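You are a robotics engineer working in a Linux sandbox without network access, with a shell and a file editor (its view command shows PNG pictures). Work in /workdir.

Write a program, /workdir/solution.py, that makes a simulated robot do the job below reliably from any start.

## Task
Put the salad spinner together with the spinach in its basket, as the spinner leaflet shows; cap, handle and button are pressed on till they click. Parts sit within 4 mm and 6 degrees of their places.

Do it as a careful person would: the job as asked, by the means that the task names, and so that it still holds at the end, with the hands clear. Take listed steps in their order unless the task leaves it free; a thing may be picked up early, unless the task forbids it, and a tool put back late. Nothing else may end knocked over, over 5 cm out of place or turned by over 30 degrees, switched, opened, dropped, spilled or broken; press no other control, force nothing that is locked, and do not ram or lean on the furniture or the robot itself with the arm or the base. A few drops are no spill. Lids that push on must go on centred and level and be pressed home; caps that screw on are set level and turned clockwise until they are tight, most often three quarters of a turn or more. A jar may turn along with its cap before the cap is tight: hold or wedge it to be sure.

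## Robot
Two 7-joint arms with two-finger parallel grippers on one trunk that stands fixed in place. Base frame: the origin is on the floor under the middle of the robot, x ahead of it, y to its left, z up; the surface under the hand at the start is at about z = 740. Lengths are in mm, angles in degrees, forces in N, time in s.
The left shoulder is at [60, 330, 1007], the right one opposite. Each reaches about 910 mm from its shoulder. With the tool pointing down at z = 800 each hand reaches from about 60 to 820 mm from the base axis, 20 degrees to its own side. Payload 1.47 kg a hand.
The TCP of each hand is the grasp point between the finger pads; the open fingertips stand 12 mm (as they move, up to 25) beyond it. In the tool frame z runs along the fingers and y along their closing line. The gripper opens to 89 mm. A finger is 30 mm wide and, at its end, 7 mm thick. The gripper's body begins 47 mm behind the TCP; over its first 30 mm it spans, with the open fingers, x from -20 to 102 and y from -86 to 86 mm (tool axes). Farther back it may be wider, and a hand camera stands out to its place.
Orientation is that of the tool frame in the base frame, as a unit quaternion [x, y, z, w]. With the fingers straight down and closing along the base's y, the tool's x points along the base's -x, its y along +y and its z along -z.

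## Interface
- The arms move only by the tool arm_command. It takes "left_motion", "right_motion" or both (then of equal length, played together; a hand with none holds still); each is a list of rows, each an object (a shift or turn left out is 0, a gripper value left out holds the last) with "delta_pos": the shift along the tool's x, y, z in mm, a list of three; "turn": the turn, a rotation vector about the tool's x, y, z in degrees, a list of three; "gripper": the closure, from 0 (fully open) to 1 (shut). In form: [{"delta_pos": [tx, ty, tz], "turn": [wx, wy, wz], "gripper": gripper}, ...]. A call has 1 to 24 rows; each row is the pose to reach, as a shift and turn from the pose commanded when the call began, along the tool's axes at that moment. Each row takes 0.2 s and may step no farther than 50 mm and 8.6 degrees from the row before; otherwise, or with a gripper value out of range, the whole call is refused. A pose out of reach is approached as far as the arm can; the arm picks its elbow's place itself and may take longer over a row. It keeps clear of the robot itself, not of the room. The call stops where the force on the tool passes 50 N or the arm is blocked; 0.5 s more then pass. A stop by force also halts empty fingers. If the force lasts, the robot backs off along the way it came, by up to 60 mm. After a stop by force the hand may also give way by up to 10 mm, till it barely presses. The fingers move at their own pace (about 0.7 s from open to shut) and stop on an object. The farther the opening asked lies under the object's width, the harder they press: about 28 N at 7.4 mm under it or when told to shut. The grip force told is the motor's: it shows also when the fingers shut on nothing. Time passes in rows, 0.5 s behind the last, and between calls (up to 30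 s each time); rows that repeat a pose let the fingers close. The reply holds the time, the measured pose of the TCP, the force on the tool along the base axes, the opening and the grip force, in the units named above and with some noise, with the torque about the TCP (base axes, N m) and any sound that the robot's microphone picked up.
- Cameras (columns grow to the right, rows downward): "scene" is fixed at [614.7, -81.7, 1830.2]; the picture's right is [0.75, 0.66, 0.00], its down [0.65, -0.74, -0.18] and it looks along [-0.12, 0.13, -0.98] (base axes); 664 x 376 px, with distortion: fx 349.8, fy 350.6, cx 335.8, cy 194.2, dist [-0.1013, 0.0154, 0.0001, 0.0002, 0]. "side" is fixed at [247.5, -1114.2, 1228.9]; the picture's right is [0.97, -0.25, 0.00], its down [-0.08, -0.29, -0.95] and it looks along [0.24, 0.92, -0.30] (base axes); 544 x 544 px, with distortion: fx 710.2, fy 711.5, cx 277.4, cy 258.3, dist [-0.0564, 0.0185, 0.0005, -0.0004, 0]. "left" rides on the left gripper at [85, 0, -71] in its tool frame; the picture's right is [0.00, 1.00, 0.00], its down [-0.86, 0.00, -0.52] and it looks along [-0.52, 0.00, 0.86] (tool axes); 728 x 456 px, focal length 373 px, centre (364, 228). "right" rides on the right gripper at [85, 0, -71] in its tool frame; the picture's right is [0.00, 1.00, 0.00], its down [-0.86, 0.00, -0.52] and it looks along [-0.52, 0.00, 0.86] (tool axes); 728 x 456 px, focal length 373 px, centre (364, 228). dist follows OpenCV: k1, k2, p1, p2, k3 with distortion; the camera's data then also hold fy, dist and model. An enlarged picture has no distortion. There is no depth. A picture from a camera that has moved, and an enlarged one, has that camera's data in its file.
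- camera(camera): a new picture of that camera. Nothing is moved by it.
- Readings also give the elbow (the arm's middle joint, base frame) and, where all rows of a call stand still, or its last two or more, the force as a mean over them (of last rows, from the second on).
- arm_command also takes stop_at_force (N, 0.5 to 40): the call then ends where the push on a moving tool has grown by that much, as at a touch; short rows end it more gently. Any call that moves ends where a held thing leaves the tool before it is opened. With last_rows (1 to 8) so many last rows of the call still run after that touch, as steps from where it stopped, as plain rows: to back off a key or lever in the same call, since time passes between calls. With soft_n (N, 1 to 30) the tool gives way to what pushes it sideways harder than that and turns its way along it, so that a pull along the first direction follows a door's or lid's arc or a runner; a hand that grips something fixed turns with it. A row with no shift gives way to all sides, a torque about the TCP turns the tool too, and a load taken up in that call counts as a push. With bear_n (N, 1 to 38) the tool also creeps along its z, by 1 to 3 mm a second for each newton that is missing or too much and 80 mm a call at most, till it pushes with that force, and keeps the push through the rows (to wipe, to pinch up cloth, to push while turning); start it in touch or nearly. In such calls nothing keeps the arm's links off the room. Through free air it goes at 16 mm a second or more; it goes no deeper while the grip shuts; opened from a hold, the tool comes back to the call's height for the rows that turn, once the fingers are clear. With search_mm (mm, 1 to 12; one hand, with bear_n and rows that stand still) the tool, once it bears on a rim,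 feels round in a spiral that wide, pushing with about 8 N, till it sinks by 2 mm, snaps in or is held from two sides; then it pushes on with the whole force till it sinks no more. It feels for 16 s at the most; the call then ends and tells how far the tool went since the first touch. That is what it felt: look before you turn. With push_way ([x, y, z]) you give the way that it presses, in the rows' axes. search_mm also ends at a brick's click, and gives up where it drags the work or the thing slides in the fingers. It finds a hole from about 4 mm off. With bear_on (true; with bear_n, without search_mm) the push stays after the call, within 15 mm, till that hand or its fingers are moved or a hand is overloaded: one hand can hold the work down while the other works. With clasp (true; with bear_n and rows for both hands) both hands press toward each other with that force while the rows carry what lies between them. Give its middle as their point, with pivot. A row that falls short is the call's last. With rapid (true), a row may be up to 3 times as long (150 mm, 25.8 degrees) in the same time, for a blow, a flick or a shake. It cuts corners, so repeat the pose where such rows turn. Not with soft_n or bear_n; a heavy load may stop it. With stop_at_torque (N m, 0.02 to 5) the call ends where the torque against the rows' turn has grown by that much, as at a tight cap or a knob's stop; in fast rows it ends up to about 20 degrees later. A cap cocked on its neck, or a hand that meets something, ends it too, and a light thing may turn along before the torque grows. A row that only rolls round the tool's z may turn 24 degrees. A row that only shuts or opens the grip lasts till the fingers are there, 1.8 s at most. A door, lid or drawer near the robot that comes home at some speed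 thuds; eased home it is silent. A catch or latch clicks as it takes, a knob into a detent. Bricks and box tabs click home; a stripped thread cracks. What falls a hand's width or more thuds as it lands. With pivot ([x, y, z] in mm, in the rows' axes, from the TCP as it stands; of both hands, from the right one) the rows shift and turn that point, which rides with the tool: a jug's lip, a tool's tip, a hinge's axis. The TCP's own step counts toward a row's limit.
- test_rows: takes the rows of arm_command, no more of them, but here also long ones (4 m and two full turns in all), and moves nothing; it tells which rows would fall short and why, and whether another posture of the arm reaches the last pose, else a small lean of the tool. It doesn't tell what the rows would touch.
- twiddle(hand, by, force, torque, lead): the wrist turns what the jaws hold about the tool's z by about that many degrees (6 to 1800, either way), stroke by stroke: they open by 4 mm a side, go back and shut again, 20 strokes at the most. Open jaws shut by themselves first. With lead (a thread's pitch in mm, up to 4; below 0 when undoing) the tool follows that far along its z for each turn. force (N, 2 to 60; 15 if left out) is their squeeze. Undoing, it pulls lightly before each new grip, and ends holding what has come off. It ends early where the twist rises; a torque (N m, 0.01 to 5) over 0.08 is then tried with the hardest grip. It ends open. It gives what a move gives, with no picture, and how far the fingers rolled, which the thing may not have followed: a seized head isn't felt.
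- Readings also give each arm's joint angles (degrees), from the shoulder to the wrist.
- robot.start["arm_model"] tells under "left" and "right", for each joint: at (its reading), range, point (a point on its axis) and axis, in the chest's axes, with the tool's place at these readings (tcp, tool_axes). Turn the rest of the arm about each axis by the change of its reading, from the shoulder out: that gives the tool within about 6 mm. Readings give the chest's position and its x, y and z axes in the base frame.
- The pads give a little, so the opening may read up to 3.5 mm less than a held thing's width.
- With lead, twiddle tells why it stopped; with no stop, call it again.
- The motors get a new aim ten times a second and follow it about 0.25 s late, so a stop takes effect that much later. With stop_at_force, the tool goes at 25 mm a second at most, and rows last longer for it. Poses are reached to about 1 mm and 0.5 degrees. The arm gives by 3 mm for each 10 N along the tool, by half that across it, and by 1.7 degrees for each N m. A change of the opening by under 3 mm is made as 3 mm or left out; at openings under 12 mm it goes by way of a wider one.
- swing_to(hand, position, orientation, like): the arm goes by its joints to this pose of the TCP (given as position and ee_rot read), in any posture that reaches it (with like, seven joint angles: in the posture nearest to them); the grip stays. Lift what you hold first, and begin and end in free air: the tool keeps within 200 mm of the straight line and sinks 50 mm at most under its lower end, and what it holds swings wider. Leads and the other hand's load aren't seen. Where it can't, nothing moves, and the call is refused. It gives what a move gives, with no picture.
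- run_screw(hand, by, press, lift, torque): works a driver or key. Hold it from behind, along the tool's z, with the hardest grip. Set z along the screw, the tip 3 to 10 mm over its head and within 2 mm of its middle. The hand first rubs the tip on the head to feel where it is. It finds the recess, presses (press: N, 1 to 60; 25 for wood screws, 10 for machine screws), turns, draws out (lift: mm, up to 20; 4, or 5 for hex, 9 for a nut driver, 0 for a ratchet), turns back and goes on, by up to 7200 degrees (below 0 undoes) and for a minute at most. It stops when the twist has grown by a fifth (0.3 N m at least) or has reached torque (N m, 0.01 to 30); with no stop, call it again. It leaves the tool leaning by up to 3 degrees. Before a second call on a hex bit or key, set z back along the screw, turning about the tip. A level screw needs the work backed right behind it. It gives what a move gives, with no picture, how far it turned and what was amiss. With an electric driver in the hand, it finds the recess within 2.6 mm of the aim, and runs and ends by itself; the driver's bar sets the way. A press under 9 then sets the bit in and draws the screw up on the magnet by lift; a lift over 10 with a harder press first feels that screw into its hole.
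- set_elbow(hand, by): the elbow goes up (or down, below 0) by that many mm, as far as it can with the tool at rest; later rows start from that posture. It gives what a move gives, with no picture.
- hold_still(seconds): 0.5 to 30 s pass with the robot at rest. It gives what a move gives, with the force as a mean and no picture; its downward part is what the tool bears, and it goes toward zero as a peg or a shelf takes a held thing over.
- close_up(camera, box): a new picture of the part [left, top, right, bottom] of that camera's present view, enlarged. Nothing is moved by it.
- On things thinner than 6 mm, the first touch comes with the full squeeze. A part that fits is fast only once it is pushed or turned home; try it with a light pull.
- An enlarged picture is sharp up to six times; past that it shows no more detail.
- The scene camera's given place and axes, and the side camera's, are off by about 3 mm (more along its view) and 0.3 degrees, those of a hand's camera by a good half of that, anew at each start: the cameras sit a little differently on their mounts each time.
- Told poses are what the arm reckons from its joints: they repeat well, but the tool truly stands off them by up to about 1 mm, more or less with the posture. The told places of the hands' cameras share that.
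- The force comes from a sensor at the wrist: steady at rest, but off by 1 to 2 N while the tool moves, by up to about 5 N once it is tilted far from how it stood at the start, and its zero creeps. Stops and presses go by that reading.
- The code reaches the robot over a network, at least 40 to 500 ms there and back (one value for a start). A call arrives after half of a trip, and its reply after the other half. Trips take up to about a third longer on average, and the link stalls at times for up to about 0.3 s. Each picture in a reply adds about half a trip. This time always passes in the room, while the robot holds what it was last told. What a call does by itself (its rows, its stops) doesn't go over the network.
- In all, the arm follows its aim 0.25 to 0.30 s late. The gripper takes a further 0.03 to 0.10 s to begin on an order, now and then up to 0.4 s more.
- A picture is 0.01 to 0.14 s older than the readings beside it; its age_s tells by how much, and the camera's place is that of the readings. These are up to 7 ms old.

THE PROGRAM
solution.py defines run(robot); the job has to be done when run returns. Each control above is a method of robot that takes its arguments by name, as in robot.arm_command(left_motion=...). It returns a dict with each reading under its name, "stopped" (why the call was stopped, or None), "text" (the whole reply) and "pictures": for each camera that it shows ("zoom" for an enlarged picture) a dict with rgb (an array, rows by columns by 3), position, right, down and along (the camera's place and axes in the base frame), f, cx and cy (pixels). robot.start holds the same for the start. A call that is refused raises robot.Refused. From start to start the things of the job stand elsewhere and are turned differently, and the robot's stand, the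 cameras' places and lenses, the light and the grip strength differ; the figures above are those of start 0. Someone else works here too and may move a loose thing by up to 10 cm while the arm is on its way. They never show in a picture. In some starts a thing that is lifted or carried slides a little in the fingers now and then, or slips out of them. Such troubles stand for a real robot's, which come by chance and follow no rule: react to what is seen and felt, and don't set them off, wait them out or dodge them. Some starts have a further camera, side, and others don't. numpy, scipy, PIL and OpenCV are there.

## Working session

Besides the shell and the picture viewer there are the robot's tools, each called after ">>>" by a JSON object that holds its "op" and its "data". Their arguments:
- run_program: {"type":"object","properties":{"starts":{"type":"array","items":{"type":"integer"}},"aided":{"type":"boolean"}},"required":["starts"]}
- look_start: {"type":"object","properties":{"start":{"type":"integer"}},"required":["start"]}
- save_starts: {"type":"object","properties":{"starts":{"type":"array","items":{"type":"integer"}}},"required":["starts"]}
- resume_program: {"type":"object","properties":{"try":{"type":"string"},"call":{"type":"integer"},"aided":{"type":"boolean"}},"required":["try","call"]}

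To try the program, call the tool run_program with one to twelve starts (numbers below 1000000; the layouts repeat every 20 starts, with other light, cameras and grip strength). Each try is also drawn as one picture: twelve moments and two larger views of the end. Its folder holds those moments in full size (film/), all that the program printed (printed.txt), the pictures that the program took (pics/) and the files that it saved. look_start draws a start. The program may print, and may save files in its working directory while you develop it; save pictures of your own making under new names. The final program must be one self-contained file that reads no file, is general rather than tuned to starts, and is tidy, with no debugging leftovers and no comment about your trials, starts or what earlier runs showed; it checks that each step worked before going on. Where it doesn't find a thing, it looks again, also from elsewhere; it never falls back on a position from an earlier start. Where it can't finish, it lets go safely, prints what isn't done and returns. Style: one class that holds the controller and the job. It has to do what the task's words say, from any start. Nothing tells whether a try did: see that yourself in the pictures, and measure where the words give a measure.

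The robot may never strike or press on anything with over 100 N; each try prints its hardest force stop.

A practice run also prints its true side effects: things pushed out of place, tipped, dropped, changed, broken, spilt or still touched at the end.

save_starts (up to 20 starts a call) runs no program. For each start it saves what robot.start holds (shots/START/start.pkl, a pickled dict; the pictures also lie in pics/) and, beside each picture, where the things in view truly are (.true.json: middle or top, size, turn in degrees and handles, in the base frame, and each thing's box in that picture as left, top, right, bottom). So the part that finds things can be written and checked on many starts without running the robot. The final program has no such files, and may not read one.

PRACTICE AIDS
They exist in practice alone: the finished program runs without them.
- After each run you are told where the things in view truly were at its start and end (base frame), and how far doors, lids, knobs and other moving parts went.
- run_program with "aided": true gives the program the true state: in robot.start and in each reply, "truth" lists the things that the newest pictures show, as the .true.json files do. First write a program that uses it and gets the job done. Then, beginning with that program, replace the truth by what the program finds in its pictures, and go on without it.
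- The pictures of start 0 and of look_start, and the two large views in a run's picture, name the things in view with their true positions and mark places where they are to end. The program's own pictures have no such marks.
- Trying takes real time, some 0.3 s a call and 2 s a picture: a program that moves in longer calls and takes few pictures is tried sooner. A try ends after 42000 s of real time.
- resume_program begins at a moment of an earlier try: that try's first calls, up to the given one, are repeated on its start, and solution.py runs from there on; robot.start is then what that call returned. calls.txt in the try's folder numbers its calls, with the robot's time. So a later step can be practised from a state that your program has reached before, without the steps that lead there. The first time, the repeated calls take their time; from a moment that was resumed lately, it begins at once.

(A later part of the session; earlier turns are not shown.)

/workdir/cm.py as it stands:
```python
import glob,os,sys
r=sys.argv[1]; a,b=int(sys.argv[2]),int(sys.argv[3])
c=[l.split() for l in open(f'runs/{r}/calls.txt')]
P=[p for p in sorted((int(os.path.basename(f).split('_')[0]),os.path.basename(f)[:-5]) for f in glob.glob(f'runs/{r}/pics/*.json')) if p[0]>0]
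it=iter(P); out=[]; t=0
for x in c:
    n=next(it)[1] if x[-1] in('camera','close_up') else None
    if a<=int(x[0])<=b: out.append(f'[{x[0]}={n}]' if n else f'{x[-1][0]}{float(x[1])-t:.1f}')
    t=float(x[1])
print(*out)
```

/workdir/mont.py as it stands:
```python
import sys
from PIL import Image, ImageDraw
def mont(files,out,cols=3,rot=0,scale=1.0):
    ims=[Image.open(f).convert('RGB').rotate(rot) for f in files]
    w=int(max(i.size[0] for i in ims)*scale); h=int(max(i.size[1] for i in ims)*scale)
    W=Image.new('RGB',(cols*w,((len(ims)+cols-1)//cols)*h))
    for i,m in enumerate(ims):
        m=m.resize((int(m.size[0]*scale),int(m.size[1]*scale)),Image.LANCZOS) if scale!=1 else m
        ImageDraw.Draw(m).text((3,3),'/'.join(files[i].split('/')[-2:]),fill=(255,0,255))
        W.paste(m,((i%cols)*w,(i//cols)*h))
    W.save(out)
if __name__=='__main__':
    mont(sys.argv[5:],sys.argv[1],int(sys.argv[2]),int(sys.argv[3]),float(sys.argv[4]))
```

View /workdir/runs/052_start704/film.png

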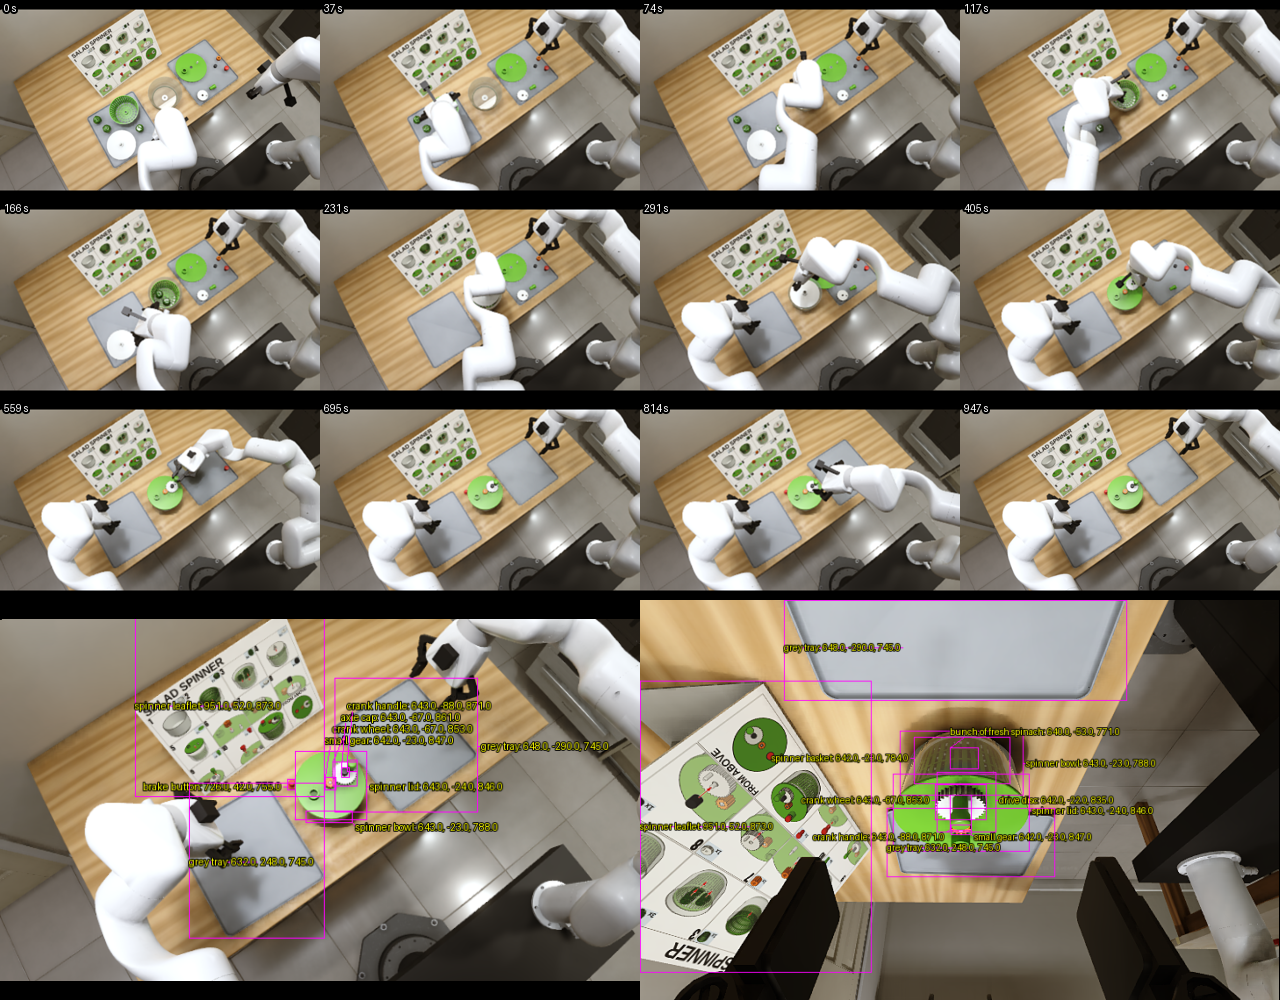

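```bash
cd /workdir && md5sum solution.py && wc -l solution.py src/* && ls runs | tail -15
```

```text
2a5cb8f322e3de64c2cd84f05f53751b  solution.py
  1571 solution.py
    75 src/a_geometry.py
   111 src/b_shapes.py
    55 src/c_parts.py
   124 src/d_vision.py
   167 src/e_search.py
    94 src/f_arm.py
   156 src/g_plan.py
   789 src/h_job.py
  3142 total
050_start618
050_start619
051_start603
051_start617
051_start618
052_start702
052_start703
052_start704
052_start705
052_start706
052_start707
052_start710
052_start713
052_start717
052_start718
048 rim branch OK. 049 = UNAIDED clean build #3 (e2e700fa), backup src_049; starts 600..
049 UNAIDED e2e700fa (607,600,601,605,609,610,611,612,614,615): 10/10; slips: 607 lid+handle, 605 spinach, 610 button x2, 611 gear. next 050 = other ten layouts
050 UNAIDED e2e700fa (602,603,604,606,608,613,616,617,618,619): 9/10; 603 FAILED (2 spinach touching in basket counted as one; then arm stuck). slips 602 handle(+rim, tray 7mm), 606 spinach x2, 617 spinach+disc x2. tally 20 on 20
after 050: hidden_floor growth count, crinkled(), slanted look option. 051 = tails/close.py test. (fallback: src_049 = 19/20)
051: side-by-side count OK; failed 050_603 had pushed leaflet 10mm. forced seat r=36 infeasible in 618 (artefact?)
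free_seat(hand). 052 = UNAIDED clean build #4 (2a5cb8f3), backup src_052; starts 700..
052 UNAIDED 2a5cb8f3 (703,718,704,702,705,706,707,710,713,717): 9/10; 704 FAILED (button not on seat after release, fell behind bowl, no way to take). 707 handle missed seat x2 (lid 5deg off disc). slips 704 lid+cap, 702 disc+cap(+rim 5mm), 706, 710 spinach
```

```bash
cd /workdir && cat runs/052_start704/printed.txt | tail -40; ls runs/052_start704/pics | grep png | tail -30
```

```text
Trying again: the lid has slipped out of the fingers.
Trying again: the cap has slipped out of the fingers.
Trying again: the button is not seen on its seat.
Trying again: there is no way to take the button.
Trying again: there is no way to take the button.
Trying again: there is no way to take the button.
Trying again: there is no way to take the button.
Trying again: there is no way to take the button.
Trying again: there is no way to take the button.
Trying again: there is no way to take the button.
Trying again: there is no way to take the button.
Trying again: there is no way to take the button.
Trying again: there is no way to take the button.
Stopped because there is no way to take the button. Not yet in place: button
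581_zoom.png
584_zoom.png
585_zoom.png
587_zoom.png
589_right.png
590_zoom.png
592_right.png
594_zoom.png
596_right.png
597_zoom.png
600_left.png
601_zoom.png
603_zoom.png
605_zoom.png
607_left.png
609_left.png
611_zoom.png
614_left.png
616_left.png
617_zoom.png
619_zoom.png
621_zoom.png
623_right.png
624_zoom.png
626_right.png
628_zoom.png
630_right.png
631_zoom.png
634_left.png
635_zoom.png
```

```bash
cd /workdir && cd runs/052_start704/pics && ls | grep png | awk -F_ '$1>=415 && $1<=470' | tr '\n' ' '; cd /workdir; P=runs/052_start704/pics; python3 mont.py v.png 4 0 0.5 $P/427_zoom.png $P/436_zoom.png $P/437_zoom.png $P/446_zoom.png $P/447_zoom.png $P/449_zoom.png $P/462_left.png $P/463_zoom.png; sed -n 1,5p runs/052_start704/calls.txt; python3 cm.py 052_start704 420 465
```

```text
420_zoom.png 422_right.png 423_zoom.png 427_zoom.png 436_zoom.png 437_zoom.png 446_zoom.png 447_zoom.png 449_zoom.png 451_right.png 452_zoom.png 454_right.png 457_zoom.png 459_right.png 462_left.png 463_zoom.png 465_zoom.png 467_zoom.png 469_left.png 1 5.5 s arm_command
2 6.3 s arm_command
3 6.4 s camera
4 12.1 s arm_command
5 12.9 s arm_command
[420=469_left] a1.3 [422=471_left] a1.8 [424=473_zoom] a2.7 [426=475_left] a2.5 [428=477_left] [429=478_zoom] a7.6 [431=481_zoom] a3.7 [433=483_zoom] a2.0 [435=485_right] [436=486_zoom] a2.9 [438=488_right] a2.2 [440=490_zoom] a2.7 [442=492_right] [443=493_zoom] a6.0 a3.4 [446=496_left] [447=497_zoom] a5.1 [449=499_zoom] a3.0 [451=501_zoom] a1.8 [453=504_left] a1.2 [455=506_left] a1.8 [457=508_zoom] a3.3 [459=510_left] a2.3 [461=512_left] [462=513_zoom] a6.9 [464=515_zoom] a3.6
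```

```bash
cd /workdir && sed -n 1,420p src/h_job.py
```

```text
# ------------------------------------------------------------------- the job

class SpinnerJob:
    """Finds the parts with the hand cameras and puts them together. Troubles are raised as RuntimeError."""

    def __init__(self, robot):
        self.robot, self.state = robot, dict(robot.start)
        chest = frame(self.state['chest position'], np.transpose(self.state['chest axes']))
        self.shoulder = {hand: apply(chest, self.state['arm_model'][hand]['point'][1]) for hand in SIDE}
        self.lens = {hand: {} for hand in SIDE}
        self.bowl = Record(name='bowl', part=PARTS['bowl'], pose=None, taken=False, seated=True)
        self.steps = leaflet_steps()
        self.things = [self.bowl, *self.steps]
        self.named = {thing.name: thing for thing in self.things}
        self.ground, self.leaflet_foot, self.floor_hidden = np.full(AREA, TRAY, np.float32), 0, 0
        self.held, self.at_work, self.last_hand, self.shunned = None, None, 'left', []

    # ---- moving

    def tool(self, hand):
        return frame(self.state[hand + '_position'], Rotation.from_quat(self.state[hand + '_ee_rot']).as_matrix())

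    def opening(self, hand):
        return self.state[hand + '_opening']

    def squeeze(self, hand):
        return self.state[hand + '_grip_force']

    def weight(self, hand):
        return -self.state[hand + '_contact_force'][2]

    def load(self, hand):
        return self.held.thing if self.held and self.held.hand == hand else None

    def command(self, hand, rows, **options):
        """Play some rows. Returns why they were stopped, or None."""
        try:
            reply = self.robot.arm_command(**{hand + '_motion': rows}, **options)
        except self.robot.Refused as refusal:
            raise RuntimeError(f'a move was refused: {refusal}') from None
        self.state.update(reply)
        if self.at_work and re.search('heard:.*(snap|click)', reply['text']):
            self.at_work.clicked = True
        if self.load(hand):
            self.held.thing.pose = self.tool(hand) @ inverse(self.held.grip)
        return reply['stopped']

    def follow(self, hand, path, pace, **options):
        """Go through some poses at so many mm a row. Returns why the hand did not get to the last, or None."""
        while path:
            path = in_steps([self.tool(hand), *path], pace)
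            shifts = [inverse(self.tool(hand)) @ pose for pose in path[:24]]
            rows = [{'delta_pos': shift[:3, 3].tolist(), 'turn': turn_of(shift).tolist()} for shift in shifts]
            stopped = self.command(hand, rows, **options)
            short = OUT_OF_REACH in self.state['text'] and max(gap(self.tool(hand), path[:24][-1])) > 2
            self.check_hold()
            if stopped and 'left the tool' not in stopped:
                return stopped
            if short:
                return OUT_OF_REACH
            path = path[1 + np.argmin([sum(gap(self.tool(hand), pose)) for pose in path]) if stopped else 24:]
        return None

    def move(self, hand, *path, pace=20):
        stopped = self.follow(hand, path, pace)
        if stopped:
            self.give_up(path[-1], f'the {hand} arm was stopped: {stopped}')

    def feel(self, hand, goal, pace=2.5, force=3):
        """Go gently towards a pose, till the hand touches something. Returns how far above it the hand is."""
        if self.follow(hand, [goal], pace, stop_at_force=force) == OUT_OF_REACH:
            self.give_up(goal, f'the {hand} arm cannot reach its goal')
        return self.tool(hand)[2, 3] - goal[2, 3]

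    def give_up(self, goal, trouble):
        """Raise a trouble, and keep away from the pose at which it came."""
        self.shunned.append(goal)
        raise RuntimeError(trouble)

    def rise(self, hand, by):
        self.move(hand, shifted(self.tool(hand), by * Z), pace=10)

    def bear(self, hand, force, **options):
        """Push straight down with a force."""
        way = -self.tool(hand)[2, :3]
        self.command(hand, [{'delta_pos': [0, 0, 0]}] * 8, bear_n=force, push_way=way.tolist(), **options)

    def set_fingers(self, hand, opening):
        if abs(opening - self.opening(hand)) > 1.5:
            self.command(hand, [{'gripper': float(np.clip(1 - opening / WIDEST, 0, 1))}])

    def relief(self, but=None):
        """A map of the heights of all that is known to be on the table."""
        heights = self.ground.copy()
        for thing in self.things:
            if thing.pose is not None and thing is not but:
                points = apply(thing.pose, thing.part.cloud)
                np.maximum.at(heights, cells(points), points[:, 2])
        return heights

    def overhead(self, hand, poses):
        """These poses, raised as far as the hand and its load need to pass over everything."""
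        load, points = self.load(hand), hand_points(self.opening(hand))
        if load:
            points, floor = np.vstack([points, apply(inverse(self.held.grip), load.part.cloud[::7])]), TRAY + 5
        elif self.bowl.pose is None:
            floor = TABLE + 200
        else:
            floor = max(thing.pose[2, 3] + thing.part.height for thing in self.things if thing.seated)
        heights = np.maximum(widened(self.relief(but=load), 15), floor) + 18
        return [shifted(pose, max(0, sunk(heights, apply(pose, points))) * Z) for pose in poses]

    def crossing(self, hand, goal):
        """Poses from the hand's to a goal, with the wrist turning the way round that its last joint allows."""
        start, shoulder = self.tool(hand), self.shoulder[hand]
        joint = -SIDE[hand] * self.state[hand + '_joint angles'][6]
        skew = wrap(joint - wrist_roll(shoulder, start))
        last = np.clip(wrap(wrist_roll(shoulder, goal) + skew), -172, 172)
        poses = [(start + share * (goal - start), joint + share * (last - joint)) for share in np.linspace(0, 1, 25)]
        return [rolled(shoulder, pose[:3, 3], unit(pose[:3, 2]), roll - skew) for pose, roll in poses]

    def travel(self, hand, goal, opening=None):
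        """Rise above everything, cross over, and come down gently on a pose."""
        if gap(self.tool(hand), goal)[0] > 60:
            self.unwind(hand, 95)
        if not (self.cross(hand, goal) or self.cross(hand, goal)):
            self.unwind(hand, 0)
            if not self.cross(hand, goal):
                self.give_up(goal, f'the {hand} arm cannot reach its goal')
        if opening is not None:
            self.set_fingers(hand, opening)
        if self.tool(hand)[2, 3] > goal[2, 3] + 3 and self.feel(hand, goal, pace=5, force=6) > 4:
            self.give_up(goal, f'something is in the way of the {hand} hand')

    def cross(self, hand, goal):
        """Cross over to a pose, with a load as low as may be. Returns whether the hand is then above that pose."""
        path, pace = self.crossing(hand, goal), 35
        if self.load(hand):
            low = [shifted(pose, (min(path[0][2, 3], goal[2, 3]) - pose[2, 3]) * Z) for pose in path[:-1]]
            path, pace = ramped(self.overhead(hand, [*low, goal])), 25
        else:
            path = self.overhead(hand, path)
        if path[0][2, 3] > self.tool(hand)[2, 3] + 3:
            self.follow(hand, path[:1], 20)
        if self.tool(hand)[2, 3] > path[0][2, 3] - 12 and self.follow(hand, path[1:], pace) not in (None, OUT_OF_REACH):
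            raise RuntimeError(f'the {hand} arm has met something')
        distance, angle = gap(self.tool(hand), path[-1])
        return distance < 8 and angle < 4

    def unwind(self, hand, limit):
        """Swing an arm back to its plain posture if its upper arm is twisted by more than a limit, or if its
        wrist is bent the wrong way; the swing then begins with the fingers pointing forward."""
        joints, wrist = self.state[hand + '_joint angles'], np.array([400, 260 * SIDE[hand], TABLE + 320 + WRIST])
        if abs(joints[2]) < limit and joints[5] > 0:
            return
        rest, ready = (rolled(self.shoulder[hand], wrist + WRIST * way, way, 0)
                       for way in (-Z, -Z if joints[5] > 0 else turn(-50 * Y) @ -Z))
        if self.cross(hand, ready) or self.cross(hand, ready) or self.tool(hand)[2, 3] > TABLE + 200:
            quaternion = Rotation.from_matrix(rest[:3, :3]).as_quat()
            try:
                self.state.update(self.robot.swing_to(hand=hand, position=rest[:3, 3].tolist(),
                                                      orientation=quaternion.tolist(), like=PLAIN_POSTURE))
            except self.robot.Refused:
                print(f'The {hand} arm keeps its posture.')

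    def effort(self, hand, pose):
        """How awkward a pose is, counting against it that it has failed before."""
        failed = sum(distance < 150 and angle < 20 for distance, angle in (gap(pose, bad) for bad in self.shunned))
        return strain(self.shoulder[hand], pose) + 8 * failed

    def detour(self, hand, pose):
        """The cost of going to a pose: its effort, that of leaving it upwards, and the turn of the wrist."""
        shoulder = self.shoulder[hand]
        roll = wrist_roll(shoulder, pose) - wrist_roll(shoulder, self.tool(hand))
        return self.effort(hand, pose) + strain(shoulder, shifted(pose, 35 * Z)) + abs(roll) / 90

    def look_at(self, hand, place, distance, slant=0):
        """Bring a hand's camera over a place; nearer or more aslant than asked if the arm is too short."""
        options = [(cost, looking(place, share * distance, yaw, slant + more))
                   for cost, share, more in ((0, 1, 0), (6, 0.85, 0), (12, 1, -15)) for yaw in range(0, 360, 30)]
        self.travel(hand, min(options, key=lambda option: option[0] + self.detour(hand, option[1]))[1], WIDEST)

    def post(self, hand):
        """Where an idle hand waits, with its camera on the spinner."""
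        return looking(self.bowl.pose[:3, 3] + 70 * Z, 450, -90 * SIDE[hand], 55)

    def hand_for(self, place):
        """The hand on the side of a place; the other one is sent to its post."""
        aside = place[1] - self.bowl.pose[1, 3]
        hand = self.last_hand if abs(aside) < 90 else 'left' if aside > 0 else 'right'
        self.park(OTHER[hand])
        return hand

    def park(self, hand):
        if gap(self.tool(hand), self.post(hand))[0] > 25:
            self.travel(hand, self.post(hand), WIDEST)

    # ---- seeing

    def photo(self, hand):
        picture = self.robot.camera(camera=hand)['pictures'][hand]
        return make_view(picture, self.tool(hand), self.opening(hand), **self.lens[hand])

    def zoom(self, hand, place, radius):
        """An enlarged view of what lies within a radius of a place."""
        local = apply(inverse(self.tool(hand) @ LENS), place)
        scale = FOCAL / max(local[2], 30)
        half = PICTURE / 2 * np.clip(2 * radius * scale / PICTURE[1], 1 / 6, 1)
        middle = np.clip(scale * local[:2] + PICTURE / 2, half, PICTURE - half)
        box = np.round([*(middle - half), *(middle + half)]).astype(int).tolist()
        picture = self.robot.close_up(camera=hand, box=box)['pictures']['zoom']
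        return make_view(picture, self.tool(hand), self.opening(hand), **self.lens[hand])

    def covering(self, thing):
        """The shapes and poses of what may hide a thing on the spinner."""
        return [(other.part.shape, other.pose) for other in self.things
                if other is not thing and other.name != 'spinach' and self.over_spinner(other)]

    def survey(self):
        """Look down on the table with both hands: fix the cameras, and find the bowl, the parts and the leaflet."""
        views = {}
        for hand in SIDE:
            self.travel(hand, looking(np.array([520, 260 * SIDE[hand], TRAY]), 430, 180, 0), WIDEST)
            picture = self.robot.camera(camera=hand)['pictures'][hand]
            raw = make_view(picture, self.tool(hand), self.opening(hand))
            self.lens[hand] = {'mount': camera_mount(raw), 'balance': colour_balance(raw)}
            views[hand] = make_view(picture, self.tool(hand), self.opening(hand), **self.lens[hand])
        if not self.search(self.bowl, views, np.array([520, 0, TABLE]), 330):
            raise RuntimeError('the bowl is not to be seen')
        self.bowl.pose = upright([*self.bowl.pose[:2, 3], TABLE], LID_YAW)
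        self.fence()
        for thing in self.steps:
            self.search(thing, views, np.array([520, 0, TRAY]), 650)
        self.fence()

    def fence(self):
        """Keep out of the leaflet's slope, which begins behind the bowl and behind all parts seen so far."""
        self.leaflet_foot = max(self.leaflet_foot, self.bowl.pose[0, 3] + 155, *(
            middle_of(thing)[0] + thing.part.radius + 15 * (not thing.taken) for thing in self.steps
            if thing.pose is not None and abs(thing.pose[1, 3] - self.bowl.pose[1, 3]) < 290))
        x, y = np.indices(AREA) * CELL
        behind = np.abs(y - AREA[1] * CELL / 2 - self.bowl.pose[1, 3]) < 285
        self.ground = np.float32(np.clip(TABLE + 1.4 * (x - self.leaflet_foot) * behind, TRAY, TABLE + 275))

    def search(self, thing, views, centre, reach):
        """Look for a thing in wide views, and make sure of each likely spot in an enlarged one."""
        found = [(score, place, hand) for hand, view in views.items()
                 for score, place in spots(view, thing.part, centre, reach, most=7)
                 if score > 0.22 and self.room_for(thing, place, view.origin)]
        found.sort(key=lambda spot: -spot[0])
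        return any(self.identify(hand, thing, place) for _, place, hand in found[:4])

    def behind_spinner(self, place, eye):
        sight = place + (eye - place) * np.arange(0, 100, 20)[:, None] / (eye - place)[2]
        return np.hypot(*(sight - self.bowl.pose[:3, 3]).T[:2]).min() < 84

    def blind(self, thing, tool):
        """Whether the spinner hides a thing on the table from the camera of a hand just above a pose."""
        return not self.over_spinner(thing) and self.behind_spinner(middle_of(thing), (tool @ LENS)[:3, 3] + 30 * Z)

    def room_for(self, thing, place, eye):
        """Whether a place is not on the leaflet, nor seen through the spinner, nor that of another thing."""
        if self.bowl.pose is not None and self.behind_spinner(place, eye):
            return False
        return self.ground[cells(place)] < TRAY + (120 if thing.taken else 40) and all(
            np.linalg.norm((middle_of(other) - place)[:2]) > min(other.part.radius, thing.part.radius)
            for other in self.things if other is not thing and other.pose is not None)

    def identify(self, hand, thing, place):
        """Measure a thing that may rest at a place. Returns whether it is there."""
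        part = thing.part
        view = self.zoom(hand, place + part.height / 2 * Z, part.radius + 25)
        score, place = max(spots(view, part, place, 10, most=1), default=(0, place), key=lambda spot: spot[0])
        if thing.name == 'spinach':
            return score > 0.5 and crinkled(view, place) and self.accept(thing, view, upright(place))
        pose, score = pose_near(view, part, place, self.covering(thing), thing.taken or thing.name == 'handle')
        return score > (0.4 if thing.name in ('gear', 'wheel') else 0.52) and self.accept(thing, view, pose)

    def accept(self, thing, view, pose):
        """Note a thing's pose if a view has its colour there. Returns whether it has."""
        if not coloured(view, thing.part, pose):
            return False
        if thing.taken and thing.name == 'cap':
            pose = right_way_up(view, pose)
        if thing.taken and thing.name == 'wheel' and lean(pose) > 10:
            pose = pin_side(view, pose)
        thing.pose = pose
        return True

    def search_upended(self, hand, thing):
        """Look for the wheel where it was stood on its rim. Returns whether it is there."""
        if thing.name != 'wheel' or thing.pose is None or not 60 < lean(thing.pose) < 135:
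            return False
        place, yaw = np.array([*middle_of(thing)[:2], TRAY]), bearing(thing.pose[:3, 2])
        guesses = [resting(thing.part, place, turn((yaw + swerve) * Z) @ turn(tilt * Y))
                   for swerve in range(-16, 17, 8) for tilt in range(90, 121, 10)]
        view = self.zoom(hand, middle_of(thing), 60)
        pose, score = measure(view, thing.part, guesses, lattice(np.zeros(3), 20, 1), [2, 2, 2, 4, 4, 8],
                              turn_known=False)
        return score > 0.38 and self.accept(thing, view, pose)

    def search_spinner(self, hand, thing):
        """Look for a part that has fallen onto the spinner. Returns whether it is there."""
        if thing.name == 'spinach':
            return False
        deck = np.array([*self.bowl.pose[:2, 3], TABLE + 99])
        for slant in (18, -8):
            self.look_at(hand, deck, 330, slant)
            if (self.search_rim if thing.part.radius > 35 else self.search_deck)(hand, thing, deck):
                return True
        return False

    def search_deck(self, hand, thing, deck):
        """Look for a small part on the lid or on the wheel."""
        view, wheel = self.photo(hand), self.named['wheel']
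        found = [place for score, place in spots(view, thing.part, deck, 80, most=4)
                 if score > 0.15 and apart(frame(place), self.bowl.pose) < 90]
        for place in found[:2]:
            raised = place + (view.origin - place) * wheel.part.hull[0, 1] / (view.origin - place)[2]
            on_wheel = wheel.seated and apart(frame(raised), wheel.pose) < wheel.part.radius
            if self.identify(hand, thing, raised if on_wheel else place):
                return True
        return False

    def search_rim(self, hand, thing, deck):
        """Look for a large part that sits askew on the spinner or leans against it."""
        view, part, others = self.photo(hand), thing.part, self.covering(thing)
        pose, score = pose_among(view, part, perches(view, part, self.relief(but=thing), deck), others)
        if score < 0.35:
            return False
        view = self.zoom(hand, apply(pose, part.height / 2 * Z), part.radius + 30)
        pose, score = pose_among(view, part, [pose], others)
        return score > 0.5 and self.accept(thing, view, pose)

    def inspect(self, hand, thing, reach=7, tilt=0.5, turn_known=True, enough=0.4):
        """Measure a thing near where it is thought to be. Returns whether it is there."""
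        part = thing.part
        view = self.zoom(hand, middle_of(thing), part.radius + part.height / 3 + reach + 5)
        if thing.name == 'spinach':
            return any(score > 0.4 and np.linalg.norm(place - thing.pose[:3, 3]) < reach
                       for score, place in spots(view, part, thing.pose[:3, 3], reach + 4, most=1))
        tilt = max(tilt, 2 * (lean(thing.pose) > 2))
        pose, score = measure(view, part, [thing.pose], lattice(np.zeros(3), reach, 1),
                              [2, 2, 1 + tilt, tilt, tilt, 5 * bool(part.period or lean(thing.pose) > 5)],
                              self.covering(thing), turn_known=turn_known)
        return score > enough and self.accept(thing, view, pose)

    def over_spinner(self, thing):
        return thing.pose is not None and self.bowl.pose is not None and apart(thing.pose, self.bowl.pose) < 120 and (
            thing.seated or middle_of(thing)[2] > TABLE + 60 or apart(thing.pose, self.bowl.pose) < 60)

    def find(self, thing):
        """Look for a loose part where it was last, then all over the table. Returns the hand that is to take it."""
        x, y = self.bowl.pose[:2, 3]
        places = [np.array([x + dx, y + side * dy, TRAY]) for dx, dy in ((-30, 270), (90, 430), (-130, 120), (110, 130))
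                  for side in (1, -1)]
        if thing.pose is not None:
            last = np.array([*middle_of(thing)[:2], TRAY])
            places = [last, *sorted(places, key=lambda place: np.linalg.norm(place - last))]
        for place in places:
            hand = self.hand_for(place)
            self.unwind(hand, 35)
            self.look_at(hand, place, 400)
            view = self.photo(hand)
            if self.search_upended(hand, thing) or any(self.search(thing, {hand: view}, place, r) for r in (40, 330)):
                self.review(thing, hand, view)
                self.fence()
                return self.hand_for(middle_of(thing))
        thing.pose = None
        raise RuntimeError(f'the {thing.name} is not to be seen')

    def review(self, thing, hand, view):
        """Follow up those of a thing's neighbours that are no longer where they were."""
        for other in self.steps:
            if other.pose is not None and not (other is thing or other.seated) and apart(other.pose, thing.pose) < 220:
                place = np.array([*middle_of(other)[:2], TRAY])
                if max((score for score, _ in spots(view, other.part, place, 5, most=1)), default=1) < 0.2:
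                    self.search(other, {hand: view}, place, 120)

    def watch_spinner(self, hand, needed=True):
        """See from a hand's post whether the spinner has been moved, and follow it. Returns whether it has."""
        self.park(hand)
        pose = self.bowl_near(hand, self.bowl.pose)
        if pose is None:
            pose = self.bowl_near(hand, best_shift(self.photo(hand), BOWL_FROM_ASIDE.shape, [self.bowl.pose],
                                                   lattice(np.zeros(3), 130, 2.5), self.covering(self.bowl), blur=1.5))
        if pose is None and needed:
            raise RuntimeError('the spinner is not to be seen')
        if pose is None or apart(pose, self.bowl.pose) < 4:
            return False
        before, top = self.bowl.pose, self.named['lid' if self.named['lid'].seated else 'disc']
        self.move_spinner(upright([*pose[:2, 3], TABLE], bearing(pose[:3, 0])))
        if top.seated:
            view = self.zoom(hand, middle_of(top), top.part.radius + 20)
            pose, score = measure(view, top.part, [top.pose], lattice(np.zeros(3), 8, 1), [2, 2, 1, 0, 0, 5],
                                  self.covering(top), turn_known=False)
            if score > 0.4:
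                self.move_spinner(level(pose, top.pose, top.part) @ inverse(top.pose) @ self.bowl.pose)
        return apart(before, self.bowl.pose) > 4

    def bowl_near(self, hand, guess):
        view = self.zoom(hand, guess[:3, 3] + 45 * Z, 110)
        pose, score = measure(view, BOWL_FROM_ASIDE, [guess], lattice(np.zeros(3), 10, 1), [3, 3, 0.5, 0, 0, 0],
                              self.covering(self.bowl))
        return pose if score > 0.36 else None

    def move_spinner(self, pose):
        """Note that the bowl has a new pose, and all that sits in it too."""
        change = pose @ inverse(self.bowl.pose)
        for thing in self.things:
            if thing.seated:
                thing.pose = change @ thing.pose

    # ---- planning

    def seat_of(self, thing):
        return self.named[thing.base].pose @ frame(thing.seat)
```

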